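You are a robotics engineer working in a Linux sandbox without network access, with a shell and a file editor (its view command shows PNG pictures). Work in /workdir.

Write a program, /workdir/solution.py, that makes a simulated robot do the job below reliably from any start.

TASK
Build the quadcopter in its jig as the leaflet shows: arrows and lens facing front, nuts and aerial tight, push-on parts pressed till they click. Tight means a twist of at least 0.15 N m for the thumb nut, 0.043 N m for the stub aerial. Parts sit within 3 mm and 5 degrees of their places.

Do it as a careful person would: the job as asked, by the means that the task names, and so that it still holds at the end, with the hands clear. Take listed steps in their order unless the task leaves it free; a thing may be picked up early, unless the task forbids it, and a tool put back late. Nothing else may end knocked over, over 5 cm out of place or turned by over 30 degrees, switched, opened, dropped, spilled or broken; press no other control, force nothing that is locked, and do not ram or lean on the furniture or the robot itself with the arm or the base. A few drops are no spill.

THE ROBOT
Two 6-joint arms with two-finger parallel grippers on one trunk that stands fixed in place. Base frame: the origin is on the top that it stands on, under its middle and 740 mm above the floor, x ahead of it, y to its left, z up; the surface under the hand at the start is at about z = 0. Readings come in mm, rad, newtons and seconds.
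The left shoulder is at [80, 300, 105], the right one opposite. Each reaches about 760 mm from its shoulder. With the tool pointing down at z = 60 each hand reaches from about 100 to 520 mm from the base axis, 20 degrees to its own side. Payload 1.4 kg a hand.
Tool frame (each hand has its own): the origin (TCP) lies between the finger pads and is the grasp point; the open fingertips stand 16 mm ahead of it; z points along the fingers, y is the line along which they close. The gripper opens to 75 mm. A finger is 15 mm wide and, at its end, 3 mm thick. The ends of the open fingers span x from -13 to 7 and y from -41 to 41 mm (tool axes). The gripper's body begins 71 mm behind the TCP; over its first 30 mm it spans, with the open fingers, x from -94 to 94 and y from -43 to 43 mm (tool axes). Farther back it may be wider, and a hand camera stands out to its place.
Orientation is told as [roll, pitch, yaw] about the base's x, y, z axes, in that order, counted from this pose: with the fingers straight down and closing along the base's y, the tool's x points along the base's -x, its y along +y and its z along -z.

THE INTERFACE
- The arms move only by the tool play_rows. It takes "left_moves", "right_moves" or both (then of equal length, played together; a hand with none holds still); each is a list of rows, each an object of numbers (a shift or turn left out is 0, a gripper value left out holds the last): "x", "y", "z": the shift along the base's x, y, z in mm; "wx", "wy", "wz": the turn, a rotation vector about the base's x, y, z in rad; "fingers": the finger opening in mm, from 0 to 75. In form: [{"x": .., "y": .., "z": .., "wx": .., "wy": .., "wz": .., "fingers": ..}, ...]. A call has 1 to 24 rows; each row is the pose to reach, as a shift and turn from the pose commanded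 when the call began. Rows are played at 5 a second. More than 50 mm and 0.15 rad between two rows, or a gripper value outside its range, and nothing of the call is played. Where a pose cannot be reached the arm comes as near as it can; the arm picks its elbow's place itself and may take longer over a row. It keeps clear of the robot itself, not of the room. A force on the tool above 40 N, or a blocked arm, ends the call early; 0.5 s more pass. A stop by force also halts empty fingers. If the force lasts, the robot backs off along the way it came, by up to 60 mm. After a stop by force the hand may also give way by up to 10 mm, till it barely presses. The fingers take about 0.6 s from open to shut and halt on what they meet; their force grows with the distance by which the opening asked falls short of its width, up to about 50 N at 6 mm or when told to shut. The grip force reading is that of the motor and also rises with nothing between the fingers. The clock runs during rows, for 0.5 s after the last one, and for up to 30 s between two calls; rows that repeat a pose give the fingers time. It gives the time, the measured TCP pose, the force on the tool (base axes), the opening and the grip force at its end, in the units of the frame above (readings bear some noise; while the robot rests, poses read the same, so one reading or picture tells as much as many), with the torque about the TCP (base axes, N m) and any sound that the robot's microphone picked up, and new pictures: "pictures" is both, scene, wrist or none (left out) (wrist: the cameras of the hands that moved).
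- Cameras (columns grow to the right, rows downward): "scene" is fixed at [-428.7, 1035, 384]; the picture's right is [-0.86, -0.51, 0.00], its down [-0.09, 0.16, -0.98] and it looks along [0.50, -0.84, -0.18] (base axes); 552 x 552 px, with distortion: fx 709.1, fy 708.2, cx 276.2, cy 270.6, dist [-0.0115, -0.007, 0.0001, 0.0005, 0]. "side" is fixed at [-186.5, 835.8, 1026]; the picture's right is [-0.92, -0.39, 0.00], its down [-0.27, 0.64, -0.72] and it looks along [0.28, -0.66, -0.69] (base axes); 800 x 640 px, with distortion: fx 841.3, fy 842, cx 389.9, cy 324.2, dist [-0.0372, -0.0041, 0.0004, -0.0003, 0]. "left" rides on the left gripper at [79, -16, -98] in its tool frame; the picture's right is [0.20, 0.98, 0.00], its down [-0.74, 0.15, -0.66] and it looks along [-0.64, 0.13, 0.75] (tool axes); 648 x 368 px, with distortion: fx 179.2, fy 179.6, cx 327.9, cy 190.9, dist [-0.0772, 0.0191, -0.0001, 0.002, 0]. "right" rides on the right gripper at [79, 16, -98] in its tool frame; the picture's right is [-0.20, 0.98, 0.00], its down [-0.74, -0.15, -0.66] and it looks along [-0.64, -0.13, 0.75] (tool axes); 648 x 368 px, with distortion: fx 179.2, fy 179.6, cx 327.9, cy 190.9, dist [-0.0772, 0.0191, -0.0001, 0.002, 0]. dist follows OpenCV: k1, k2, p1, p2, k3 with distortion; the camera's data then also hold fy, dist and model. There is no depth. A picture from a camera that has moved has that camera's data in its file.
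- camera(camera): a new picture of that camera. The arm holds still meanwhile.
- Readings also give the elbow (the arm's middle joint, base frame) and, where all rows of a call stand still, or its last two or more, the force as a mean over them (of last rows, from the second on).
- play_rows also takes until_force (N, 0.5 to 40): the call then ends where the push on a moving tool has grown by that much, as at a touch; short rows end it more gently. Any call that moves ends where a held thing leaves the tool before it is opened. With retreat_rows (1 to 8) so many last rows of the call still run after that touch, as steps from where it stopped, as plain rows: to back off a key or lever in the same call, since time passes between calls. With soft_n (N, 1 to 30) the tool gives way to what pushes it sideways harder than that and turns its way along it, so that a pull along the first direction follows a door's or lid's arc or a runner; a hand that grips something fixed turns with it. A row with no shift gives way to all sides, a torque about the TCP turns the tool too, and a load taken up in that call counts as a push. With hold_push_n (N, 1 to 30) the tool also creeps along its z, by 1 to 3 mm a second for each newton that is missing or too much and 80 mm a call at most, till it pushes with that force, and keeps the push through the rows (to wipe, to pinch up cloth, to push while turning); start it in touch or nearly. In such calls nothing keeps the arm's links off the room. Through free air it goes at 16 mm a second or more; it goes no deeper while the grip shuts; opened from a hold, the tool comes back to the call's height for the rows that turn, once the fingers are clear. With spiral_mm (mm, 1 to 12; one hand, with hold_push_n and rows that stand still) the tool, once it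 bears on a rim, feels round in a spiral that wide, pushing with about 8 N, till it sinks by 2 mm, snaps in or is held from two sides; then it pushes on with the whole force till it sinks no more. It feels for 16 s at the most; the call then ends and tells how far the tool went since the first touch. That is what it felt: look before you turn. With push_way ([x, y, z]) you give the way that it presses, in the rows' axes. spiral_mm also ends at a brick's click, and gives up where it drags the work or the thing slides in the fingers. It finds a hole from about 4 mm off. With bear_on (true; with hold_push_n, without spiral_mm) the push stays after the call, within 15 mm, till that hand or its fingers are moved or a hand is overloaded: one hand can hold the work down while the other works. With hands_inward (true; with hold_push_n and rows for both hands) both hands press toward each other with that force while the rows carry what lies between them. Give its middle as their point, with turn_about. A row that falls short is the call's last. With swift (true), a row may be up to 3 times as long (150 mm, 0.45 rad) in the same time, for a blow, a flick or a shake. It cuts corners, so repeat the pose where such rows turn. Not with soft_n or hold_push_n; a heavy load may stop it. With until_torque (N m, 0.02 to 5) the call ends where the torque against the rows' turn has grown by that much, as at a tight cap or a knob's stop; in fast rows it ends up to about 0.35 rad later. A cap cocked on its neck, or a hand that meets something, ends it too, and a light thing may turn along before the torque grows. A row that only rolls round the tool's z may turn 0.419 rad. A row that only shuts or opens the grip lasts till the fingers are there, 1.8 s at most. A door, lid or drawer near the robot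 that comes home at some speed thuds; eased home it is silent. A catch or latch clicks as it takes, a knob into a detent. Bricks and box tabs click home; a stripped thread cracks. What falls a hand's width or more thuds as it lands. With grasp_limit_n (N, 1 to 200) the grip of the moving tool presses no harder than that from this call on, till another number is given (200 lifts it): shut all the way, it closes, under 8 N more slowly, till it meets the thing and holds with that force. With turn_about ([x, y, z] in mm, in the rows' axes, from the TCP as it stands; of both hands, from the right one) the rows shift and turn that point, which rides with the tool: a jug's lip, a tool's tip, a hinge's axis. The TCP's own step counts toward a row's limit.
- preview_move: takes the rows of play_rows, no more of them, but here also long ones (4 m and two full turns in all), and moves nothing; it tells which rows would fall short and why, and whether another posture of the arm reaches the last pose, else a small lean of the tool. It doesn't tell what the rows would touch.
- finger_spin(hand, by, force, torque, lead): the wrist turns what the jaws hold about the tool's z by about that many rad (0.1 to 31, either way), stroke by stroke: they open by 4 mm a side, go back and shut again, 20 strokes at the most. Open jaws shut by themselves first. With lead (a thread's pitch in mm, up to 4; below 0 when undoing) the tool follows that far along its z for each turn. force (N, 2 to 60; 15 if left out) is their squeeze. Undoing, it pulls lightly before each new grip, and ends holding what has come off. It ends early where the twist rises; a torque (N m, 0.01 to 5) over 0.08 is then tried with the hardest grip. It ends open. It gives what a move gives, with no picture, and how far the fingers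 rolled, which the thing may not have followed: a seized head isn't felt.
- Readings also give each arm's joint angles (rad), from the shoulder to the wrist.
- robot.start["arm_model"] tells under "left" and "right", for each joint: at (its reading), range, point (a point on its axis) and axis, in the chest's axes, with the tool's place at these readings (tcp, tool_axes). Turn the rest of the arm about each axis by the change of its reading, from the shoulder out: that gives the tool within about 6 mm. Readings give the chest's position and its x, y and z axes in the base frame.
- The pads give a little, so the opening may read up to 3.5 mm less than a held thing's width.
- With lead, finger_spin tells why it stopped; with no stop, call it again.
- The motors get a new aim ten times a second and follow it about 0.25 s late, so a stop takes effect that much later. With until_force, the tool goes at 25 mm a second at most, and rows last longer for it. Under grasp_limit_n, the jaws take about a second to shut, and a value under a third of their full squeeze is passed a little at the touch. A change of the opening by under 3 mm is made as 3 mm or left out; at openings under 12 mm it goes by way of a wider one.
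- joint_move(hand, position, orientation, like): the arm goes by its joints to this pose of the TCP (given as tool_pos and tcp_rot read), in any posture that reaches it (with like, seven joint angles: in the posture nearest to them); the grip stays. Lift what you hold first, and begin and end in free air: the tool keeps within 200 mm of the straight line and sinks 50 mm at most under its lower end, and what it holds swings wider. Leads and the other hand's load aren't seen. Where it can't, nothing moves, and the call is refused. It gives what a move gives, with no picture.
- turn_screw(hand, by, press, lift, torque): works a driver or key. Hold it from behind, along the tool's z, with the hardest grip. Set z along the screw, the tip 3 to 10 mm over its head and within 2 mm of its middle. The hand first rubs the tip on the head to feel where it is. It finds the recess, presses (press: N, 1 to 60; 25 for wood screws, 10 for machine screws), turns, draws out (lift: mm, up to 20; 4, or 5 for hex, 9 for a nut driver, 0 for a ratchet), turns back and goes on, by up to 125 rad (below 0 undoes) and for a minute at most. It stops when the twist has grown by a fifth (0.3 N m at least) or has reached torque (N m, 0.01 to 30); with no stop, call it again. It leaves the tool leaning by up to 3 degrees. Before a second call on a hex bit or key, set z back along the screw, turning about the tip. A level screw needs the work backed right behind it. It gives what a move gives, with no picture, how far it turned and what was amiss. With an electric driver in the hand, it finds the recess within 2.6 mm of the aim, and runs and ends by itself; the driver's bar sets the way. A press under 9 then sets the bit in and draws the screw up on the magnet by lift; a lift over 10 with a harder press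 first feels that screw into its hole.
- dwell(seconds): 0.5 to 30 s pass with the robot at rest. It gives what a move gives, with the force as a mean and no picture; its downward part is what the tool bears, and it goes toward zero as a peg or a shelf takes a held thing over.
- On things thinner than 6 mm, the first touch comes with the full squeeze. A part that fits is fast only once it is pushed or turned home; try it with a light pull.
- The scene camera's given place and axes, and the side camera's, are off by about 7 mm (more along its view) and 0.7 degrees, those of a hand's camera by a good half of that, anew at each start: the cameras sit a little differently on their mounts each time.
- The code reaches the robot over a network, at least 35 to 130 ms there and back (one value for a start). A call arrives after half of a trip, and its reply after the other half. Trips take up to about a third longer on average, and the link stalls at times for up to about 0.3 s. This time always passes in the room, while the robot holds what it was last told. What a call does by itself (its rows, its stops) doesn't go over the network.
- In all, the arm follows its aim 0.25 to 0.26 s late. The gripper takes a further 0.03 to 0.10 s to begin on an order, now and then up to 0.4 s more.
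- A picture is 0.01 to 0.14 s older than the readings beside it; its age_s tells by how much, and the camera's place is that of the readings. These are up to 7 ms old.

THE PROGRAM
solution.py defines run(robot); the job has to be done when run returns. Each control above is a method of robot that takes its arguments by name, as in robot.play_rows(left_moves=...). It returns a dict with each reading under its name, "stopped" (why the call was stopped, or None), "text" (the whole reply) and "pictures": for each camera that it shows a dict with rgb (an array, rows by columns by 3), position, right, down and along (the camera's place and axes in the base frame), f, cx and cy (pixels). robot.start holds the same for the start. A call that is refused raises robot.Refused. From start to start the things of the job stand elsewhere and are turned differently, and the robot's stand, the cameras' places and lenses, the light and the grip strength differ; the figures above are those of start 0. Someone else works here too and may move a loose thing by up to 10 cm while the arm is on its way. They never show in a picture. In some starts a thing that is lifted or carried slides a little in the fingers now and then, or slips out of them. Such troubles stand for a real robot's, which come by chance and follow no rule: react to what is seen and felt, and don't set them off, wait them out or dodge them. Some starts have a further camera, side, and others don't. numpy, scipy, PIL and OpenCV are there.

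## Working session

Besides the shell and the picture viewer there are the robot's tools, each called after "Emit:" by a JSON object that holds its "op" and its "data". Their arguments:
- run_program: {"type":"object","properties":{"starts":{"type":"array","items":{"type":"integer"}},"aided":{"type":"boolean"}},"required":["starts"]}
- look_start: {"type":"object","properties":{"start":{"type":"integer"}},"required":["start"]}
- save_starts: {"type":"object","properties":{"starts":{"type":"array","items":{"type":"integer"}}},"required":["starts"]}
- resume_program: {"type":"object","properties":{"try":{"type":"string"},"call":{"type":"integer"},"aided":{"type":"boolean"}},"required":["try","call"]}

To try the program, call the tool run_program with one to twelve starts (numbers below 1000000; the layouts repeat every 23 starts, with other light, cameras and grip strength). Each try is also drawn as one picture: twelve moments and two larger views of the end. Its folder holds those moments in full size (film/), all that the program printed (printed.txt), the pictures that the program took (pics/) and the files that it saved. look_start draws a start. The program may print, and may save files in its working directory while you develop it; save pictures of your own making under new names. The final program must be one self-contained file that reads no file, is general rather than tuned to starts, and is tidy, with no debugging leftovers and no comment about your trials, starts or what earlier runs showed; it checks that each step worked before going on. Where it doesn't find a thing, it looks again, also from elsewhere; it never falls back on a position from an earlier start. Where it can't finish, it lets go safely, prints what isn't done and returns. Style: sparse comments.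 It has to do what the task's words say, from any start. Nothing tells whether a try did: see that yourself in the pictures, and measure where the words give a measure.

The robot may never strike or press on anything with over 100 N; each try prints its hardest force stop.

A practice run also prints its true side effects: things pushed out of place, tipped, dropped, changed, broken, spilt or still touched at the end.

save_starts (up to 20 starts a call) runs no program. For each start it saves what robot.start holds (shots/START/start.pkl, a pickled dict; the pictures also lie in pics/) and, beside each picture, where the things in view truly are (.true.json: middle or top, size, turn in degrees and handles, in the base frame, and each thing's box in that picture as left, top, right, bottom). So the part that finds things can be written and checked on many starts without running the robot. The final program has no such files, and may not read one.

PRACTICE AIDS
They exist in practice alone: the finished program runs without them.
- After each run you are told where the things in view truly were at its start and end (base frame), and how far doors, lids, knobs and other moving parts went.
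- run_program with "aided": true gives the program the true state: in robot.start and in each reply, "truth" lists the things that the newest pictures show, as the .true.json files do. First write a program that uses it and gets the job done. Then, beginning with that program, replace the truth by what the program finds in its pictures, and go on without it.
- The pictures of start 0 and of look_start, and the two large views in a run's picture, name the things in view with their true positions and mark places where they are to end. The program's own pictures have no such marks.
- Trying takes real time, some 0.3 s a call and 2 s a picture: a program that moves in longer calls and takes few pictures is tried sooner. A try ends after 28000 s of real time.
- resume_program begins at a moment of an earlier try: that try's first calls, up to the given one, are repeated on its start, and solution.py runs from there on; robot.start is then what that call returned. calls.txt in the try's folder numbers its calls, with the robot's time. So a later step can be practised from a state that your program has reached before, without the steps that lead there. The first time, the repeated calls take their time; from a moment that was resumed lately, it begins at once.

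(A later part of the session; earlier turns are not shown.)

```bash
cd /workdir && cat src/g_hand.py src/h_cell.py
```

```text
# ---------------------------------------------------------------- one arm

BAND = np.array([0.15, 0.27, 0.2, 0.17, 0.17, 0.15]) * DEG
STIFFNESS = np.array([80., 80, 80, 10, 10, 10])
ROW_KEYS = ('x', 'y', 'z', 'wx', 'wy', 'wz')


class Fault(Exception):
    """A step went wrong, and may be tried again."""


class Moved(Fault):
    """A part no longer lies where it was seen."""


class GiveUp(Exception):
    """The job cannot be finished."""


class Hand:
    """An arm with its gripper and camera.

    q is what the joints read and aim what they were last told; friction keeps the two up to BAND apart.
    load is the part in the fingers and grip its pose in the camera's frame. failed lists postures that went wrong.
    """

    def __init__(self, robot, side, calibration):
        self.robot, self.side, self.cal = robot, side, calibration
        self.q = self.load = self.hold = self.grip = self.held_gap = None
        self.sounds = []
        self.lag, self.finger_fits, self.table_colours, self.failed = 0.0, [], [], []
        self.read(robot.start)
        self.aim = self.q

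    def read(self, reply):
        turn = Rotation.from_euler('xyz', reply[self.side + '_tcp_rot']).as_matrix() @ DOWN
        q = joints(self.side, pose(reply[self.side + '_tool_pos'], turn))
        if self.q is not None:
            self.lag = np.clip(self.lag + (q[0] - self.q[0]) / (0.08 * DEG), -1, 1)
        self.q, self.reply = q, reply
        self.sounds += [str(reply['heard'])] if reply.get('heard') else []
        self.gap, self.force = reply[self.side + '_finger_gap'], np.array(reply[self.side + '_force'])

    def frames(self, q=None):
        return self.cal.frames(self.side, self.q if q is None else q, self.lag)

    def tool(self, q=None):
        return self.frames(q)[..., -1, :, :] @ FLANGE

    def camera(self):
        return self.tool() @ self.cal.mount(self.side)

    def readings(self, T):
        return self.cal.readings(self.side, T, self.lag)

    def slack(self, q):
        """Both the readings and the true angles have to stay within the joints' ranges."""
        return np.minimum(slack(q), slack(q + self.cal.errors[self.side][OFFSET]) - 0.02)

    def play(self, aims, fingers=None, look=False, **how):
        """Plays joint aims as rows and tells why they were stopped, if they were. fingers maps rows to openings."""
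        if not np.isfinite(aims).all():
            raise Fault(f'the {self.side} arm cannot reach there')
        jump = gap_between(forward(self.side, aims[0]), forward(self.side, self.aim))
        if max(norm(jump[:3]) / 49, norm(jump[3:]) / 0.145) > (3 if how.get('swift') else 1):
            self.ease(aims[0], 0)
        for k in range(0, len(aims), 24):
            start = forward(self.side, self.aim)
            steps = np.array([gap_between(T, start) for T in forward(self.side, aims[k:k + 24])])
            for before, step in zip(steps[:, 3:], steps[1:, 3:]):
                step -= 2 * PI * unit(step) * (norm(step - before) > PI)
            rows = [dict(zip(ROW_KEYS, step.tolist())) for step in steps]
            for row, gap in (fingers or {}).items():
                if k <= row < k + 24:
                    rows[row - k]['fingers'] = float(gap)
            try:
                self.read(self.robot.play_rows(**{self.side + '_moves': rows}, pictures='wrist' if look else 'none', **how))
            except self.robot.Refused as refusal:
                raise Fault(f'a move was refused: {refusal}') from None
            stopped = self.reply['stopped'] or 'short' in self.reply['text'] and 'fell short'
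            self.aim = self.q if stopped else aims[k:k + 24][-1]
            if self.load and self.gap < self.held_gap - 6:
                raise Fault(f'the {self.load.kind.name} has slipped out')
            if stopped:
                return stopped
        return None

    def sweep(self, q, stride=40):
        """Goes straight through joint space, easing in and out."""
        lead = np.where(abs(q - self.q) > 0.3 * DEG, np.sign(q - self.q) * BAND, self.aim - self.q)
        T = forward(self.side, np.linspace(self.aim, q + lead, 21))
        moves, turns = norm(np.diff(T[:, :3, 3], axis=0)), norm(norm(np.diff(T[:, :3, :3], axis=0))) / np.sqrt(2)
        steps = np.r_[0.4, np.ones(int(20 * max(moves.max() / stride, turns.max() / 0.125))), 0.6, 0.25, 0.06]
        aims = self.aim + (steps.cumsum() / steps.sum())[:, None] * (q + lead - self.aim)
        stopped = self.play(aims)
        if not stopped and abs(self.q - q).max() > 1.5 * DEG:
            stopped = self.play(np.array([self.aim] * 4))
        miss = gap_between(forward(self.side, q), forward(self.side, self.q))
        if stopped or norm(miss[:3]) > 12 or norm(miss[3:]) > 5 * DEG:
            note('held up', said(self), self.q, q, self)
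            self.ease(self.q, 0)
            raise Fault(f'the {self.side} arm was held up on its way')
        self.aim = self.aim + 0.4 * (self.q - q)

    def line(self, T, stride=10, **how):
        """Goes in a straight line to a true pose."""
        here = self.tool()
        step = gap_between(T, here)
        n = int(max(norm(step[:3]) / stride, norm(step[3:]) / 0.1)) + 1
        q = self.readings(np.array([nudged(here, step * k / n) for k in range(n + 1)]))
        if self.slack(q[1:]).min() < min(self.slack(q[0]), 0):
            raise Fault(f'the {self.side} arm cannot reach there')
        way, lead = q[-1] - q[0], self.aim - self.q
        lead = np.where(abs(way) > 0.07 * DEG, np.sign(way) * np.maximum(np.sign(way) * lead, 0.8 * BAND), lead)
        return self.play(q[1:] + np.clip(lead, -3 * BAND, 3 * BAND), **how)

    def settle(self, T, within=0.7, tries=3):
        """Takes out what friction has left between the tool and a pose."""
        for _ in range(tries):
            miss = gap_between(T, self.tool())
            if norm(miss[:3] * [1, 1, 0.7]) < within and norm(miss[3:]) < within * DEG:
                break
            self.line(T)

    def rise(self, height):
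        """Goes straight up, as far as the arm reaches."""
        ups = np.array([shifted(self.tool(), h * UP) for h in np.linspace(height, 1, 9)])
        within = self.slack(self.readings(ups)) > 0.002
        if within.any():
            self.line(ups[within.argmax()])

    def bear_down(self, T, force):
        """Pushes straight down on what holds the tool up at T, and tells how high the tool then truly is."""
        q = self.readings(T)
        frames = links(self.side, q)
        torques = force * np.cross(joint_axes(frames), forward(self.side, q)[:3, 3] - frames[:, :3, 3])[:, 2] / 1000
        flex = torques * self.cal.errors[self.side][FLEX]
        self.ease(q - flex - torques / STIFFNESS)
        return self.tool(self.q + flex)[2, 3]

    def ease(self, aim, rest=2):
        """Shifts the aim gently, and waits there for so many rows."""
        step = gap_between(forward(self.side, aim), forward(self.side, self.aim))
        n = int(max(norm(step[:3]) / 8, norm(step[3:]) / 0.05)) + 1
        return self.play(np.vstack([np.linspace(self.aim, aim, n + 1)[1:]] + [aim] * rest))

    def fingers(self, gap):
        self.play(np.array([self.aim] * 3), {0: gap})

    def picture(self):
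        self.play(self.aim[None], look=True)
        view = View(self.reply['pictures'][self.side], self.camera())
        view.side, view.q, view.lag, view.gap = self.side, self.q, self.lag, self.gap
        return view

    def find_mount(self, view):
        """Places the camera on the gripper by where it sees the open fingers."""
        seen, fingers = copy.copy(view), Body(gripper_model(round(self.gap)), np.eye(4))
        seen.T, seen.spread, seen.riders = MOUNT[self.side], spread_of(2.6, 0.4), []
        fit([seen], [fingers], (7, 4, 2.5))
        if fingers.support > 0.55:
            self.finger_fits.append(gap_between(seen.T, MOUNT[self.side]))
            self.cal.set_mount(self.side, np.median(self.finger_fits, 0), seen.doubt)


# ---------------------------------------------------------------- the workplace

GAZES = np.array([rz(a) @ ry(-p) @ rx(s) @ DOWN for a in np.arange(24) * PI / 12
                  for p in (-0.35, -0.15, 0, 0.15, 0.3, 0.45, 0.65) for s in (-0.4, -0.2, 0, 0.2, 0.4)])
PARKED = np.array([0, -0.25, 1.8, 1.35, PI / 2, 0])
RAISED = np.array([0, 0.1, 1.2, 1.35, PI / 2, 0])
RETREATS = [(20, 0, 0), (45, 0, 0), (30, 25, 0), (55, 45, 0), (100, 0, 0), (90, 70, 0), (160, 40, 0)] + [
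    (up, back, turn * PI / 4) for up, back in ((25, 30), (8, 35), (50, 70)) for turn in (4, 2, -2, 1, -1, 3, -3, 0)]
SIGHT = unit(np.array([0, -0.42, 1]))
FLOOR_GRID = grid((-60, -720), (860, 680), 4)


def best_run(gains, places):
    """The ends of the stretch with the largest sum, and that sum."""
    total = np.r_[0, gains.cumsum()]
    end = (total - np.minimum.accumulate(total)).argmax()
    start = total[:end + 1].argmin()
    edges = np.r_[places - 2, places[-1] + 2]
    return edges[start], edges[end], total[end] - total[start]


class Cell:
    """The two arms, what they have found, and their ways through it."""

    def __init__(self, robot):
        self.cal = Calibration()
        self.hands = [Hand(robot, side, self.cal) for side in SIDES]
        self.jig, self.parts, self.views, self.surveyed = None, [], [], False
        self.table, self.table_turn = np.array([[-20., -425.], [735., 340.]]), 0.0
        self.leaflet, self.measured = (455, -330, 330), False
        self.lay_ground()

    def other(self, hand):
        return self.hands[1 - self.hands.index(hand)]

    def off_table(self, points):
        """Distances beyond the table's front, right, back and left edges."""
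        local = points[..., :2] @ rz(self.table_turn)[:2, :2]
        return np.concatenate([self.table[0] - local, local - self.table[1]], -1)

    def lay_ground(self):
        """The heights of all that never moves. Walls stand at the back and right, other work lies on the left."""
        x, y = Heights.cells()
        cos, sin = np.float32([np.cos(self.table_turn), np.sin(self.table_turn)])
        u, v, ground = x * cos + y * sin, y * cos - x * sin, np.zeros(Heights.SHAPE, np.int16)
        (front, right), (back, left) = self.table
        self.top = (u > front) & (u < back) & (v > right) & (v < left)
        wall, (foot, low, high) = 15 * self.measured, self.leaflet
        blocks = [(v > left + 20, 70), (v > left + 110, 300 * self.measured), ((u > back + wall) | (v < right - wall), 900),
                  (np.hypot(np.maximum(x, 0), y) < 28, 900),
                  ((v > low - 4) & (v < high + 4), np.clip((u - foot) * 1.6 + 6, 0, 265))]
        blocks += [(np.hypot(x, y) < r, height) for r, height in ((40, 112), (51, 72), (57, 52))]
        for side in SIDES:
            a, b, _ = np.float32(apply(self.cal.foot(side), SHOULDER[side]))
            blocks += [(np.hypot(x - a, y - b) < 46, 170), ((abs(x - a + 7) < 43) & (abs(y - b) < 106), 60)]
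        for where, height in blocks:
            np.maximum(ground, where * np.int16(10 * height), out=ground)
        self.ground = Heights(ground)
        self.remap()

    def heights_without(self, part, to_come=()):
        return Heights(self.ground.map, [apply(b.T, s.points) for b in [*self.standing(part), *to_come] for s in b.model.solids])

    def remap(self):
        """Until the parts are known, anything may stand on the table."""
        self.heights = self.heights_without(None) if self.surveyed else Heights(np.maximum(self.ground.map, 620))

    def room(self, hand, q, extra=10):
        frames = hand.frames(q)
        load = None if hand.load is None else apply(self.cal.mount(hand.side) @ hand.grip, hand.load.kind.skin)
        return np.minimum(self.heights.room(hand.side, frames, hand.gap, extra, load),
                          apart(frames, self.other(hand).frames()) + 5)

    def clear_way(self, hand, a, b, extra=10, least=6):
        return self.room(hand, np.linspace(a, b, int(abs(b - a).max() / 0.025) + 3), extra).min() > least

    def ways_out(self, hand, q):
        """This posture, and roomy ones above or beside it to which the way from it is clear."""
        T = hand.tool(q)
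        inward = unit((SHOULDER[hand.side] - T[:3, 3]) * [1, 1, 0])
        found = hand.readings(np.array([shifted(T, up * UP + rz(turn) @ inward * back) for up, back, turn in RETREATS]))
        extra = 1 if self.room(hand, q, 1) > -3 else -5
        least, ways = min(4, self.room(hand, q, extra) - 1), [q]
        for way in found[hand.slack(found) > 0.02]:
            if len(ways) < 7 and self.room(hand, way) > 6 and self.clear_way(hand, q, way, extra, least):
                ways.append(way)
        return ways

    def route(self, hand, q, start=None):
        if hand.slack(q) < -0.01:
            return None
        starts, ends = self.ways_out(hand, hand.q if start is None else start), self.ways_out(hand, q)
        for i, j in sorted(itertools.product(range(len(starts)), range(len(ends))), key=sum):
            if self.clear_way(hand, starts[i], ends[j]):
                return [starts[i]] * (i > 0) + [ends[j]] + [q] * (j > 0)
        for via in [PARKED, *(np.where(np.arange(6) % 5, raised, share * starts[0] + (1 - share) * q)
                              for raised in (PARKED, RAISED) for share in (0.5, 0, 1, 0.25, 0.75))]:
            i = next((i for i, way in enumerate(starts) if self.clear_way(hand, way, via)), None)
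            j = next((j for j, way in enumerate(ends) if i is not None and self.clear_way(hand, via, way)), None)
            if j is not None:
                return [starts[i]] * (i > 0) + [via, ends[j]] + [q] * (j > 0)
        return None

    def hand_out(self):
        return max(self.hands, key=lambda hand: abs(hand.q - PARKED).max())

    def park(self, hand):
        if abs(hand.q - PARKED).max() > 0.15:
            self.travel(hand, PARKED, False)

    def travel(self, hand, q, make_way=True):
        if make_way:
            self.park(self.other(hand))
        way = self.route(hand, q)
        if way is None:
            raise Fault(f'the {hand.side} arm has no free way')
        for step in way:
            hand.sweep(step)

    # ------------------------------------------------------------ looking

    def viewpoints(self, hand, target, distances):
        """Postures that look at a point, with how slanted the view is and the distance."""
        mount = self.cal.mount(hand.side)
        ray = mount[:3, :3] @ SIGHT
        T = np.array([pose(target - R @ (mount[:3, 3] + d * ray), R) for R in GAZES for d in distances])
        q, slant = hand.readings(T), np.arccos(-T[:, 2, :3] @ ray)
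        good = np.flatnonzero((hand.slack(q) > 0.1) & (q[:, 2] < 2.5) & (slant < 1.0))
        good = good[self.room(hand, q[good], 16) > 18] if len(good) else good
        return q[good], slant[good], np.tile(distances, len(GAZES))[good]

    def look_from(self, hand, postures, cost):
        """A picture from the cheapest of the postures that the arm can get to."""
        for k in np.argsort(cost)[:6]:
            if self.route(hand, postures[k]):
                with contextlib.suppress(Fault):
                    self.travel(hand, postures[k])
                    return self.look(hand)
        return None

    def look_at(self, hand, target, distance=250, slant=0.0):
        self.park(self.other(hand))
        q, slants, distances = self.viewpoints(hand, target, distance * np.array([0.85, 1, 1.15, 1.35]))
        return self.look_from(hand, q, 1.5 * (slants - slant) ** 2 + abs(distances - distance) / 150
                              + 0.1 * abs(q - hand.q).max(1, initial=0))

    def look(self, hand):
        view = hand.picture()
        self.place_view(view)
        self.tone(hand, view)
        return view

    def place_view(self, view):
        mount = self.cal.mount(view.side)
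        view.T = self.cal.tool(view.side, view.q, view.lag) @ mount
        view.riders = [(gripper_model(round(view.gap)), inv(mount))]

    def on_table(self, spots):
        return (self.off_table(spots).max(-1) < 3) & (self.ground.above(spots * [1, 1, 0], 0) > -10)

    def tone(self, hand, view):
        """Evens out a picture's colours and marks where loose parts could show."""
        pixels = grid((1.5, 1.5), view.size, 4)
        shape, spots = pixels.shape[:2], view.on_plane(pixels, 0)
        unhidden = view.trace(view.with_riders([]), view.rays(pixels))[0] < 0
        free = unhidden & self.on_table(spots)
        likely = free | unhidden & self.on_table(view.on_plane(pixels, 30))
        view.free = cv2.resize(np.uint8(likely.reshape(shape)), tuple(view.size), interpolation=cv2.INTER_NEAREST) > 0
        if self.jig:
            free &= abs(apply(inv(self.jig.T), spots)[:, :2]).max(1) > 99
        free = free.reshape(shape)
        small = reduced(view, shape)[free]
        if len(small) > 300:
            blueness = tones(small) @ [0, -1, 1]
            hand.table_colours.append(np.median(small[blueness > np.percentile(blueness, 85) - 0.1], 0))
        even_out(view, free, np.median(hand.table_colours or [TABLE], 0))

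    def measure_table(self):
        """Finds the table's edges and the leaflet's foot from where the pictures show bare table."""
        spots = np.concatenate([FLOOR_GRID, 0 * FLOOR_GRID[..., :1]], -1)
        votes = 0
        for view in self.views:
            self.place_view(view)
            local = apply(inv(view.T), spots)
            uv = view.pixels(local)
            tone = view.sample(uv, 'tones') - tones(TABLE)
            votes += ((norm(tone[..., 1:]) < 0.055) & (abs(tone[..., 0]) < 0.55) & view.inside(uv, 2)
                      & (local[..., 2] > 0.35 * norm(local)) & (norm(local) < 750))
        us, vs, best = FLOOR_GRID[0, :, 0], FLOOR_GRID[:, 0, 1], None
        for turn in np.arange(-6, 6.1, 0.5) * DEG:
            cells = np.float32((FLOOR_GRID @ rz(-turn)[:2, :2] - FLOOR_GRID[0, 0]) / 4)
            bare = cv2.remap(np.float32(votes >= 2), cells, None, cv2.INTER_LINEAR)
            right, left, across = best_run(bare[:, (us > 120) & (us < 480)].mean(1) - 0.3, vs)
            _, back, along = best_run(bare[(vs > right) & (vs < left)].mean(0) - 0.2, us)
            if best is None or across + along > best[0]:
                best = across + along, turn, bare, right, left, back
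        _, self.table_turn, bare, right, left, back = best
        self.table, self.measured = np.array([[-20, right], [back, left]]), True
        u, v = self.jig.T[:2, 3] @ rz(self.table_turn)[:2, :2]
        foot = best_run(np.where(us > u + 104, 0.5 - bare[abs(vs - v) < 130].mean(0), -1), us)[0]
        strip = 0.35 - bare[:, (us > foot + 6) & (us < foot + 50)].mean(1)
        self.leaflet = (foot, *best_run(np.where(abs(vs - v) < 300, strip, -1), vs)[:2])
        self.lay_ground()

    def survey(self, shift=0):
        """Pictures of the whole table."""
        spots = grid((130 + shift / 2, self.table[0, 1] + 110 + shift), self.table[1] - 60, 230)
        spots = np.c_[spots.reshape(-1, 2), np.zeros(spots[..., 0].size)] @ rz(-self.table_turn)
        spots = spots[(self.ground.above(spots, 0) > -60) & (norm(spots - self.jig.T[:3, 3]) > 70)]
        views = []
        for hand, sign in zip(self.hands, (1, -1)):
            own = spots[sign * spots[:, 1] > 0]
            for spot in own[np.argsort(np.arctan2(*(own - SHOULDER[hand.side])[:, 1::-1].T))]:
                views.append(self.look_at(hand, spot))
        return [view for view in views if view]

    def sight_jig(self, view):
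        """Finds the jig in a view and learns the arm's errors from it."""
        seen = None
        if self.jig and any(s[0] == view.side for s in self.cal.sightings):
            seen = Body(self.jig.model, self.jig.T, spread_of(8, 3))
            fit([view], [seen], (6, 4, 3, 2), coarse=12)
        if seen is None or seen.support < 0.58:
            seen = find_jig(view)
        if seen is None or seen.support < 0.5 or seen.extent < 450:
            return False
        if self.jig is None:
            self.jig = Body(JIG.model, resting(JIG, 0, seen.T[:2, 3], heading(seen.T)))
            self.jig.anchor = self.jig.T, spread_of((100, 100, 0.01), (0.01, 0.01, 30))
        self.cal.add(view, self.jig, seen.T, 4 * seen.doubt + spread_of(0.35, 0.1))
        self.cal.solve(3)
        return True

    def calibrate(self, hand):
        """Looks at the jig from postures that differ as much as can be."""
        self.park(self.other(hand))
        been, sighted = [], 0
        for _ in range(16):
            centre = self.jig.T[:3, 3] if self.jig else np.array([360., 0, 0])
            q, slant, _ = self.viewpoints(hand, centre + 15 * UP, np.array([205, 250, 310] if sighted > 1 else [260, 300]))
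            novelty = np.min([norm((q - b) * [1.5, 2, 2, 1.5, 1.5, 0.7]) for b in been], 0) if been else 0
            view = self.look_from(hand, q, (0.8 if sighted > 1 else 3) * slant ** 2 - novelty)
            been.append(hand.q)
            if view is not None:
                hand.find_mount(view)
                self.place_view(view)
                self.views.append(view)
                sighted += self.sight_jig(view)
            if sighted >= 7:
                return
        raise Fault(f'the {hand.side} camera has not found the jig')

    # ------------------------------------------------------------ finding the parts

    def standing(self, but=None):
        return [self.jig] + [part for part in self.parts if part.state != 'held' and part is not but]

    def missing(self, kind):
        return kind.count - sum(part.kind is kind for part in self.parts)

    def second_looks(self, part, views):
        """The part as the nearest views that take it in have it."""
        near = [(norm(part.middle() - view.T[:3, 3]), k) for k, view in enumerate(views)
                if view.inside(view.project(part.middle()), 12)]
        looks = []
        for distance, k in sorted(near):
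            if distance < 430 and len(looks) < 4:
                seen = refit(views[k], part, self.standing(part), 6, 4)
                looks += [(views[k], seen)] * int(seen.shown > 0.75)
        return looks

    def find_parts(self, views, any_rest=False):
        """Adds the parts that are missing, as far as the views show them."""
        keys = list(dict.fromkeys(kind.key for kind in KINDS if self.missing(kind)))
        patches = [{key: blots(view, key, view.free) for key in keys} for view in views]
        for key in keys:
            kinds = [kind for kind in KINDS if kind.key == key]
            seeds = [(norm(view.on_plane(middle, 10)[0] - view.T[:3, 3]), view, middle, area)
                     for view, found in zip(views, patches) for middle, area in found[key]]
            tried = []
            for distance, view, middle, area in sorted(seeds, key=lambda seed: seed[0]):
                at = view.on_plane(middle, 10)[0]
                patch = view.rays(middle + grid((-2, -2), (3, 3), 2))
                if distance > 480 or not any(map(self.missing, kinds)):
                    break
                if sum(norm(at - t) < 15 for t in tried) > 3 or (view.trace(self.standing(), patch)[0] >= 0).any():
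                    continue
                part = explain(view, middle, area, kinds, self.standing(), any_rest)
                tried += [at] * (part is not None)
                if part and self.missing(part.kind) and part.looks_right() and self.on_table(part.middle()):
                    looks = [(v, seen) for v, seen in self.second_looks(part, views) if v is not view]
                    if not looks or np.mean([seen.looks_right() for _, seen in looks]) > 0.3:
                        self.parts.append(part)
                        self.learn_from(part, [(view, part)] + looks)

    def learn_from(self, part, looks):
        """Uses the lines of sight to a loose part to learn the arms' errors away from the jig."""
        part.mark = Body(part.model, part.T)
        part.mark.anchor = part.T, spread_of((50, 50, 0.2), (0.1, 0.1, 40))
        for view, seen in looks:
            if seen.looks_right():
                ray = unit(seen.T[:3, 3] - view.T[:3, 3])
                doubt = spread_of(0.9, 20)
                doubt[:3, :3] += 12 ** 2 * np.outer(ray, ray)
                self.cal.add(view, part.mark, seen.T, doubt)

    def take_stock(self):
        """Learns the arms' errors, the table and the parts."""
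        for hand in self.hands:
            self.park(hand)
        for hand in self.hands:
            self.calibrate(hand)
            self.park(hand)
            self.views.append(self.look(hand))
        for shift in (0, 115, -50):
            self.measure_table()
            self.views += self.survey(shift)
            self.measure_table()
            for view in self.views:
                self.tone(self.hands[SIDES.index(view.side)], view)
            self.find_parts(self.views, any_rest=shift < 0)
            self.cal.solve(3)
            for part in self.parts:
                part.T = resting(part.kind, part.rest, part.mark.T[:2, 3] + (part.middle() - part.T[:3, 3])[:2],
                                 heading(part.T @ inv(part.kind.rests[part.rest])))
            if not any(map(self.missing, KINDS)):
                break
        self.jig.anchor = self.jig.T, spread_of(0.01, 0.01)
        dump_views(self.views)  # DEV
        self.surveyed, self.views = True, []
        self.remap()

    def review(self, view, around, within=200):
        """Checks the loose parts near a point against a view, and looks for those that have gone."""
        gone = []
        for part in self.parts:
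            if part.state == 'loose' and norm(part.middle() - around) < within and norm(part.middle() - view.T[:3, 3]) < 330:
                seen = refit(view, part, self.standing(part), 4, 5)
                if seen.looks_right():
                    part.T = seen.T if norm(part.middle() - around) < 20 else part.T
                elif seen.shown > 0.8 and seen.is_gone():
                    note('gone', view, seen, part.kind.name)
                    gone.append(part)
        if gone:
            self.find_again(gone, [view])
        return not gone

    def find_again(self, gone, views):
        self.parts = [part for part in self.parts if part not in gone]
        self.find_parts(views, any_rest=True)
        self.search([part.kind for part in gone], [part.middle() for part in gone], views)

    def search(self, kinds, near=(), views=()):
        """Looks for missing parts, first near some points and then all over the table."""
        self.surveyed, views = False, list(views)
        self.remap()
        for point, (distance, slant), hand in itertools.product(near, ((280, 0), (230, 0.55)), self.hands):
            if any(map(self.missing, kinds)) and not hand.load:
                views += filter(None, [self.look_at(hand, point, distance, slant)])
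                self.find_parts(views, any_rest=True)
        for shift in (0, 115):
            if any(map(self.missing, kinds)):
                self.find_parts(self.survey(shift), any_rest=True)
        self.surveyed = True
        self.remap()
```

```bash
cd /workdir && cat src/i_plan.py src/j_goals.py src/k_handle.py
```

```text
# ---------------------------------------------------------------- planning grasps

# The fingers close along axis on point, reach depth past it and stay floor above the table. A hold with a
# penalty only serves for carrying. What is held is either round about the part's z, and may then be taken from
# any side, or has faces: their normal and how far they are apart.
Hold = collections.namedtuple('Hold', 'point axis width depth floor penalty any_side faces', defaults=[0, False, None])
Leg = collections.namedtuple('Leg', 'cost hand hold grasp source target rest last')
ALONG_X, ALONG_Y, ALONG_Z = (1, 0, 0), (0, 1, 0), (0, 0, 1)


def by_faces(point, axis, width, depth, floor, penalty=0):
    return Hold(point, axis, width, depth, floor, penalty, faces=(axis, width))


HOLDS = {ARM: [by_faces((x, 0, 4.2), ALONG_Y, 16.2, 4, 0.3, 0.3 * (x != -70)) for x in (-70, -83, -50, -28)]
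         + [Hold((0, 0, 15), ALONG_Y, 23.4, 8, 5.5, 0.1, True)],
         BOARD: [by_faces((0, 0, 10.5), axis, 27, 7, 4) for axis in (ALONG_X, ALONG_Y)],
         NUT: [Hold((0, 0, 14.3), ALONG_Y, 25, 7, 5, 0, True)],
         CONTROLLER: [by_faces((0, 0, 6.5), axis, 32, 6, 1.2) for axis in (ALONG_X, ALONG_Y)],
         DOME: [Hold((0, 0, 20), ALONG_Y, 55, 10, 8, 0, True)],
         BATTERY: [by_faces((0, 0, 18), ALONG_X, 29, 7, 10), by_faces((0, 0, 18), ALONG_Y, 56, 7, 10)]
         + [by_faces((0, y, 18), ALONG_X, 29, 7, 4, 0.3) for y in (-18, 18)],
         NOSE: [by_faces((0, 0, 15), ALONG_Y, 21.9, 7, 7.5), by_faces((-3.5, 0, 16), ALONG_X, 27, 7, 4, 0.3)],
         PUCK: [Hold((0, 0, 28.5), ALONG_Y, 25.8, 7, 10, 0, True), Hold((0, 0, 7), ALONG_Y, 17.3, 6, 3, 0.3),
                by_faces((0, 0, 17), ALONG_Z, 35, 6, 3, 0.5)],
         AERIAL: [Hold((0, 0, 36), ALONG_Y, 12.7, 11, 10, 0, True), Hold((0, 0, 18), ALONG_Y, 13.5, 6, 3, 0.3)],
         TEAL_PROP: [Hold((0, 0, 10), ALONG_Y, 12, 6, 4), Hold((0, 0, 11.5), ALONG_Y, 12, 4, 7.2, 0.3, True)]}
HOLDS[ORANGE_PROP] = HOLDS[TEAL_PROP]
SCREWED = (NUT, AERIAL)
HOVER, FINGER_END, REGRASP_COST = 22, 15.8, 4


def opening(hold, taking):
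    return min(hold.width + (14 if taking and not hold.penalty else 9), 75)


@functools.cache
def holds(kind, rest, rough):
    """The proper holds, or the rough ones, which may also be askew."""
    if not rough:
        return [hold for hold in HOLDS[kind] if not hold.penalty]
    R, found = kind.rests[rest][:3, :3], []
    for hold in HOLDS[kind]:
        any_way = hold.any_side and abs(R[2, 2]) > 0.9
        turns = (0,) if any_way and not kind.fold else range(0, 180, 15) if any_way else (0, -14, 14, -28, 28)
        for turn, cant in itertools.product(np.array(turns) * DEG, (0, -0.25, 0.25)):
            axis, askew = rz(turn) @ R @ hold.axis, 0 if any_way else abs(turn)
            found.append(hold._replace(axis=tuple(unit(axis + cant * UP) @ R), floor=min(hold.floor, 7.2),
                                       width=hold.width / np.cos(askew) + 14 * np.tan(askew) + 12 * abs(cant),
                                       penalty=0.1 + hold.penalty + 4 * askew + 8 * abs(cant)))
    return found


@functools.lru_cache(1)
def alone(kind, rest):
    return Heights(0, [apply(kind.rests[rest], s.points) for s in kind.model.solids])


@functools.cache
def grasps(kind, rest, hold):
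    """Tool poses in the part's frame by which it can be taken from the table."""
    T, found = kind.rests[rest], []
    point, axis = apply(T, hold.point), T[:3, :3] @ hold.axis
    tilts = np.arange(-54, 55, 6) if hold.penalty else np.arange(-36, 37, 9) if rest == 0 else np.r_[-48:-31:2, -14, 0, 14, 32:49:2]
    for y, tilt in itertools.product((axis, -axis) if abs(axis[2]) < 0.3 else (), tilts * DEG):
        z = unit(y * y[2] - UP)
        R = np.c_[np.cross(y, z), y, z] @ ry(tilt)
        spare = point[2] - (hold.floor if rest == 0 else 0.7) - 6.2 * abs(np.sin(tilt)) - abs(y[2]) * opening(hold, True) / 2
        depth = min(hold.depth, spare / -R[2, 2])
        tool = pose(point + (depth - FINGER_END) * R[:, 2], R)
        body = np.vstack([finger_points(FINGER_ROOT, hold.width + 2), finger_points(FINGER_TIP, hold.width + 5), *HAND.values()])
        if depth > 1 and alone(kind, rest).above(apply(tool, body), 0).min() > -0.5:
            found.append(inv(T) @ tool)
    return np.array(found).reshape(-1, 4, 4)


def twins(kind, T):
    """The poses in which a part looks as it does at T."""
    n = kind.fold or (24 if abs(T[2, 2]) > 0.9 else 1)
    return np.array([T @ pose(R=rz(2 * PI * k / n)) for k in range(n)])


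class Planner:
    """Finds the cheapest way to bring a part to its goal, if need be by putting it down and taking it anew.

    places are the poses in which a leg can end, first those at the goal, and to_go what is left to pay from each.
    """

    def __init__(self, cell, part, goal, to_come=()):
        self.cell, self.part, self.kind = cell, part, part.kind
        self.heights = cell.heights_without(part, to_come)
        self.places = twins(self.kind, goal)
        self.ends = len(self.places)
        self.rests, self.to_go = np.zeros(self.ends, int), np.zeros(self.ends)

    def costs(self, hand, poses, grasp, gap, lean, hover=HOVER):
        """For each grasp (rows) and pose of the part: how awkward it is to hold it there."""
        tools = poses @ grasp[:, None]
        q = hand.readings(tools)
        ease = np.minimum(hand.slack(q), hand.slack(hand.readings(pose(hover * UP) @ tools)))
        cost, good = np.full(ease.shape, np.inf), ease > 0.035
        if good.any():
            frames = hand.frames(q[good])
            free, snug, roomy = (self.heights.room(hand.side, frames, gap, extra) > -0.2 for extra in (-5, 0, 4))
            free &= apart(frames, self.cell.other(hand).frames(PARKED)) > 8
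            failures = sum(abs(q[good] - bad).max(1) < 0.2 for bad in hand.failed)
            cost[good] = np.where(free, 0.06 / ease[good] + 1.5 * ~roomy + 15 * ~snug + 6 * failures
                                  + lean * (1 + tools[good][:, 2, 2]), np.inf)
        return cost

    def onward(self, hand, hold, grasp, rest):
        """The cost of bringing the part, so held, to each of the places."""
        ends, gap = self.places[:self.ends], opening(hold, False)
        fitting = np.full((len(grasp), self.ends), np.inf)
        if rest == 0 and not hold.penalty:
            fitting = self.costs(hand, ends, grasp, gap + 5 * (self.kind in SCREWED), 30, ENTRY[self.kind] + 8)
            if self.kind in SCREWED:
                ahead, behind = (np.cumprod([np.roll(fitting < 15, way * k, 1) for k in range(16)], 0).sum(0) for way in (1, -1))
                fitting = np.where((np.minimum(ahead, behind) > 1) & (ahead + behind > 5), fitting + 40 / (ahead + behind + 1), np.inf)
        return np.c_[fitting, self.costs(hand, self.places[self.ends:], grasp, gap, 8) + REGRASP_COST]

    def stations(self):
        """Ways to put the part down in free places, spread over where the arms work best."""
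        kind, spots = self.kind, grid((110, -420), (440, 421), 12).reshape(-1, 2)
        free = cv2.distanceTransform(np.uint8((self.heights.map < 20) & self.cell.top), cv2.DIST_L2, 3)
        rests = {0, self.part.rest} | {k for k, T in enumerate(kind.rests) if self.part.T[2, 2] < -0.5 and abs(T[2, 2]) < 0.6}
        found = []
        for rest in rests:
            for turn in np.arange(12 // len(twins(kind, kind.rests[rest])) or 1) * PI / 6:
                outline = cv2.convexHull(np.float32(apply(resting(kind, rest, (0, 0), turn), kind.skin)[:, :2]))[:, 0]
                outline = np.vstack([outline, (outline + np.roll(outline, 1, 0)) / 2, outline / 2])
                room = Heights.lookup(free, spots[:, None] + outline).min(1)
                for wish in (170, 0), (200, 80), (200, -80), (320, 210), (320, -210), (270, 0), (230, 180), (230, -180):
                    merit = np.where(room > 9, np.minimum(room, 45) - 0.3 * norm(spots - wish), -np.inf)
                    if np.isfinite(merit.max()):
                        found.append((rest, twins(kind, resting(kind, rest, spots[merit.argmax()], turn))))
                        room = np.where(norm(spots - spots[merit.argmax()]) < 35, 0, room)
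        return found

    def add_stations(self):
        found = self.stations()
        owner = np.repeat(range(len(found)), [len(poses) for _, poses in found])
        spots, rests, moves = np.concatenate([poses for _, poses in found]), np.array([r for r, _ in found])[owner], []
        self.places, self.rests = np.r_[self.places, spots], np.r_[self.rests, rests]
        for hand, rest in itertools.product(self.cell.hands, set(rests)):
            for hold in holds(self.kind, rest, False):
                grasp = grasps(self.kind, rest, hold)
                if len(grasp):
                    take = self.costs(hand, spots[rests == rest], grasp, opening(hold, True), 8)
                    moves.append((owner[rests == rest], take, self.onward(hand, hold, grasp, rest)))
        left = np.full(len(found), np.inf)
        for _ in range(4):
            self.to_go = np.r_[np.zeros(self.ends), left[owner]]
            for owners, take, onward in moves:
                np.minimum.at(left, owners, (take + (onward + self.to_go).min(1)[:, None]).min(0))

    def best_leg(self, rough=False):
        sources, rest, options, legs = twins(self.kind, self.part.T), self.part.rest, [], []
        for hand, hold in itertools.product(self.cell.hands, holds(self.kind, rest, rough)):
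            grasp = grasps(self.kind, rest, hold)
            take = self.costs(hand, sources, grasp, opening(hold, True), 8) + hold.penalty
            able = np.isfinite(take).any(1)
            if able.any():
                options.append((take.min(), hand, hold, grasp[able], take[able]))
        for least, hand, hold, grasp, take in sorted(options, key=lambda option: option[0]):
            if not rough or len(legs) < 6:
                total = take.min(1)[:, None] + self.onward(hand, hold, grasp, rest) + self.to_go
                g, k = np.unravel_index(total.argmin(), total.shape)
                if np.isfinite(total[g, k]):
                    legs.append(Leg(total[g, k], hand, hold, grasp[g], sources[take[g].argmin()], self.places[k],
                                    self.rests[k], k < self.ends))
        return min(legs, key=lambda leg: leg.cost, default=None)

    def first_leg(self):
        leg = self.best_leg()
        if leg is None or leg.cost > REGRASP_COST + 1.5:
            self.add_stations()
            leg = self.best_leg()
        if leg is None or leg.cost > 20:
            leg = min(filter(None, [leg, self.best_leg(rough=True)]), key=lambda leg: leg.cost, default=None)
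        return leg

    def way_down(self, leg, grasp):
        """Where best to put the part down, given how it truly lies in the fingers; if need be it drops a little."""
        self.add_stations()
        for drop in (0, 3, 7, 14):
            places, rests = pose(drop * UP) @ self.places[self.ends:], self.rests[self.ends:]
            total = self.costs(leg.hand, places, grasp[None], opening(leg.hold, False), 8)[0] + np.minimum(self.to_go[self.ends:], 50)
            k = total.argmin()
            if np.isfinite(total[k]):
                return leg._replace(grasp=grasp, target=places[k], rest=rests[k], last=False)
        raise Fault(f'there is no place to put the {self.kind.name} down')


# ---------------------------------------------------------------- the leaflet

def seat(x, y, z, turn=0.0):
    return pose((x, y, DECK + z), rz(turn))


# host is the step whose part carries this one; None stands for the base plate.
Step = collections.namedtuple('Step', 'kind seat host', defaults=[None])
# Tightening the nuts turns the arms anticlockwise within their holes' play, so they are laid a little the other way.
ARM_LEAD = pose((-74, 0, 0), rz(-1.1 * DEG)) @ pose((74, 0, 0))
ARM_SEATS = [seat(79.9 * a, 79.9 * b, 0, np.arctan2(b, a)) @ ARM_LEAD for a, b in CORNERS]
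STEPS = ([Step(ARM, T) for T in ARM_SEATS] + [Step(BOARD, seat(0, 0, 5.3))]
         + [Step(NUT, seat(STUD * a, STUD * b, 7.8)) for a, b in CORNERS]
         + [Step(CONTROLLER, seat(0, 0, 18.5), 4), Step(DOME, seat(0, 0, 7.8), 4), Step(BATTERY, seat(68.8, 0, 0)),
            Step(NOSE, seat(-62.7, 0, 0)), Step(PUCK, seat(0, MAST, 0)), Step(AERIAL, seat(0, -MAST, 6.4))]
         + [Step(TEAL_PROP if k % 2 else ORANGE_PROP, T @ pose(20.8 * UP), k) for k, T in enumerate(ARM_SEATS)])
BOLTED = 9
# How high over its seat a part first meets what guides it.
ENTRY = {ARM: 20.8, BOARD: 15.5, NUT: 13, CONTROLLER: 5.6, DOME: 20.1, BATTERY: 7.9, NOSE: 5.2, PUCK: 10, AERIAL: 5.8,
         TEAL_PROP: 7, ORANGE_PROP: 7}


# ---------------------------------------------------------------- taking and leaving parts

class Handler:
    """Takes parts from the table and puts them down on it."""

    def __init__(self, cell):
        self.cell = cell

    def tool_for(self, hand, T, bias=np.eye(4)):
        """The tool pose that has the held part at T; bias corrects the hand's own reckoning."""
        return inv(bias) @ T @ inv(self.cell.cal.mount(hand.side) @ hand.grip)

    def held_at(self, hand, bias=np.eye(4)):
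        return bias @ hand.camera() @ hand.grip

    def descend(self, hand, tool):
        """Brings the open fingers down round a part; where they are to reach the table, till they touch it."""
        for height, stride in ((6, 10), (0, 3)):
            T = shifted(tool, height * UP)
            hand.line(T, stride)
            for tries_left in (2, 1, 0):
                hand.settle(T, 1.0 if height else 0.8, 2)
                if norm(gap_between(hand.tool(), T)[:3]) < 3:
                    break
                if hand.force[2] > 5 or not tries_left:
                    note('blocked', gap_between(hand.tool(), tool), hand, said(hand))
                    raise Fault(f'the {hand.side} hand has met something')
        if apply(tool, finger_points(FINGER_TIP, hand.gap))[:, 2].min() < 1.5 and hand.force[2] < 2.5:
            hand.line(shifted(tool, -1.3 * UP), 2)

    def as_gripped(self, hand, T, hold):
        """The pose of a part once the fingers have centred it, and whether they have also squared it."""
        tool, point = hand.tool(), apply(T, hold.point)
        y, square = tool[:3, 1], hold.faces is not None and hand.gap < hold.faces[1] + 0.5
        axis = T[:3, :3] @ hold.faces[0] if square else y if hold.faces else unit(y - T[:3, 2] * (T[:3, 2] @ y))
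        turn = np.cross(axis * np.sign(axis @ y), y)
        return pose(point + y * ((tool[:3, 3] - point) @ y), rot(unit(turn) * np.arcsin(norm(turn)))) @ pose(-point) @ T, square

    def take(self, part, leg, fussy=True):
        cell, hand, hold = self.cell, leg.hand, leg.hold
        view = cell.look_at(hand, part.middle(), 200)
        part.T = leg.source
        if view and not cell.review(view, part.middle()):
            raise Moved('something has been moved')
        hand.fingers(opening(hold, True))
        cell.travel(hand, hand.readings(shifted(part.T @ leg.grasp, HOVER * UP)))
        view = cell.look(hand)
        seen = refit(view, part, cell.standing(part), 4, 6)
        note('hover', view, seen, gap_between(seen.T, part.T), hand)
        if seen.is_gone() or fussy and not seen.seems_there():
            cell.find_again([part], [view])
            raise Moved(f'the {part.kind.name} is not where it was')
        part.T = seen.T if seen.support > 0.3 else part.T
        self.descend(hand, part.T @ leg.grasp)
        hand.fingers(0)
        if not (5 if hold.penalty else hold.width - 4.5) < hand.gap < hold.width + 2:
            raise Fault(f'the fingers have shut on {hand.gap:.0f} mm, which is not the {part.kind.name}')
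        T, square = self.as_gripped(hand, part.T, hold)
        view = cell.look(hand)
        seen = refit(view, Part(part.kind, T), cell.standing(part), 3, 3, 0.35 if square else 4)
        note('closed', view, seen, gap_between(seen.T, T), hand, gap_between(part.T @ leg.grasp, hand.tool()))
        hand.grip = inv(view.T) @ (seen.T if seen.support > 0.25 else T)
        hand.load, hand.hold, hand.held_gap, part.state = part, hold, hand.gap, 'held'
        if hold.penalty:
            self.check_grip(hand, view, cell.standing())
        cell.remap()
        hand.rise(HOVER)

    def check_grip(self, hand, view, scene):
        """Finds the held part anew, and tells how far it has slid in the fingers."""
        kind, axes, was = hand.load.kind, (view.T @ inv(self.cell.cal.mount(hand.side)))[:3, :3], view.T @ hand.grip
        scene, tries = backdrop(scene, was[:3, 3], 220), []
        pivot = (view.T @ inv(self.cell.cal.mount(hand.side)) @ [0, 0, FINGER_END - 5, 1])[:3]
        for swing, wide in [(0, 0), (0, 1), (-0.15, 1), (0.15, 1), (-0.35, 1), (0.35, 1)]:
            seen = Part(kind, pose(pivot, rot(swing * axes[:, 1])) @ pose(-pivot) @ was)
            seen.spread = spread_of((3, 1, 3), (3, 8, 5), axes) if wide else spread_of((0.4, 0.3, 0.4), 0.4, axes)
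            fit([view], [seen, *scene], (5, 3, 2, 1.5) if wide else (2, 1.5), 8 * wide)
            judge(view, seen, scene)
            tries.append((seen.support + 0.5 * seen.match - 0.12 * wide, seen))
            if wide and tries[0][0] > max(tries[1][0], 0.35):
                break
        seen = max(tries, key=lambda t: t[0])[1]
        slid = norm(apply(seen.T, kind.model.corners) - apply(was, kind.model.corners)).max() * (seen is not tries[0][1])
        note('held', view, seen, gap_between(seen.T, was), np.round([t[0] for t in tries], 2), 'slid %.1f' % slid)
        hand.grip = inv(view.T) @ seen.T if slid else hand.grip
        return slid

    def leave(self, hand, T, rest, state):
        part, hand.load = hand.load, None
        part.T, part.rest, part.state = T, rest, state
        self.cell.remap()

    def let_go(self, hand, gap, T, rest, state):
        self.leave(hand, T, rest, state)
        hand.fingers(gap)
        hand.rise(HOVER)

    def put_down(self, leg, goal):
        cell, hand, part = self.cell, leg.hand, leg.hand.load
        for _ in range(2):
            grasp = inv(cell.cal.mount(hand.side) @ hand.grip)
            if leg.last or norm(gap_between(grasp, leg.grasp)[3:]) > 5 * DEG:
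                leg = Planner(cell, part, goal).way_down(leg, grasp)
            cell.travel(hand, hand.readings(shifted(self.tool_for(hand, leg.target), HOVER * UP)))
            if self.check_grip(hand, cell.look(hand), cell.standing()) < 3:
                break
        tool = self.tool_for(hand, leg.target)
        hand.line(shifted(tool, 4 * UP))
        hand.settle(shifted(tool, 4 * UP), 1.0, 2)
        hand.line(shifted(tool, -2 * UP), 2)
        note('down', gap_between(hand.tool(), tool), hand)
        drop = leg.target[2, 3] - part.kind.rests[leg.rest][2, 3]
        self.let_go(hand, opening(leg.hold, False), shifted(leg.target, -drop * UP), leg.rest, 'loose')
        view = cell.look(hand)
        seen = refit(view, part, cell.standing(part), 3, 5)
        note('left', view, seen, gap_between(seen.T, part.T))
        if seen.seems_there():
            part.T = seen.T
            cell.remap()
        elif seen.is_gone():
            cell.find_again([part], [view])

    def back_off(self, hand):
        """Leaves the hand a little higher than it was, and open unless it holds a part."""
        part = hand.load
        if part and hand.gap < hand.held_gap - 6:
            hand.load, part.T, part.state = None, pose(hand.tool()[:3, 3] * [1, 1, 0]), 'loose'
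            self.cell.find_again([part], [self.cell.look(hand)])
        elif self.cell.room(hand, hand.q) < 6:
            hand.ease(hand.q, 0)
            if not part:
                hand.fingers(min(hand.gap + 10, 75))
            hand.rise(HOVER)
```

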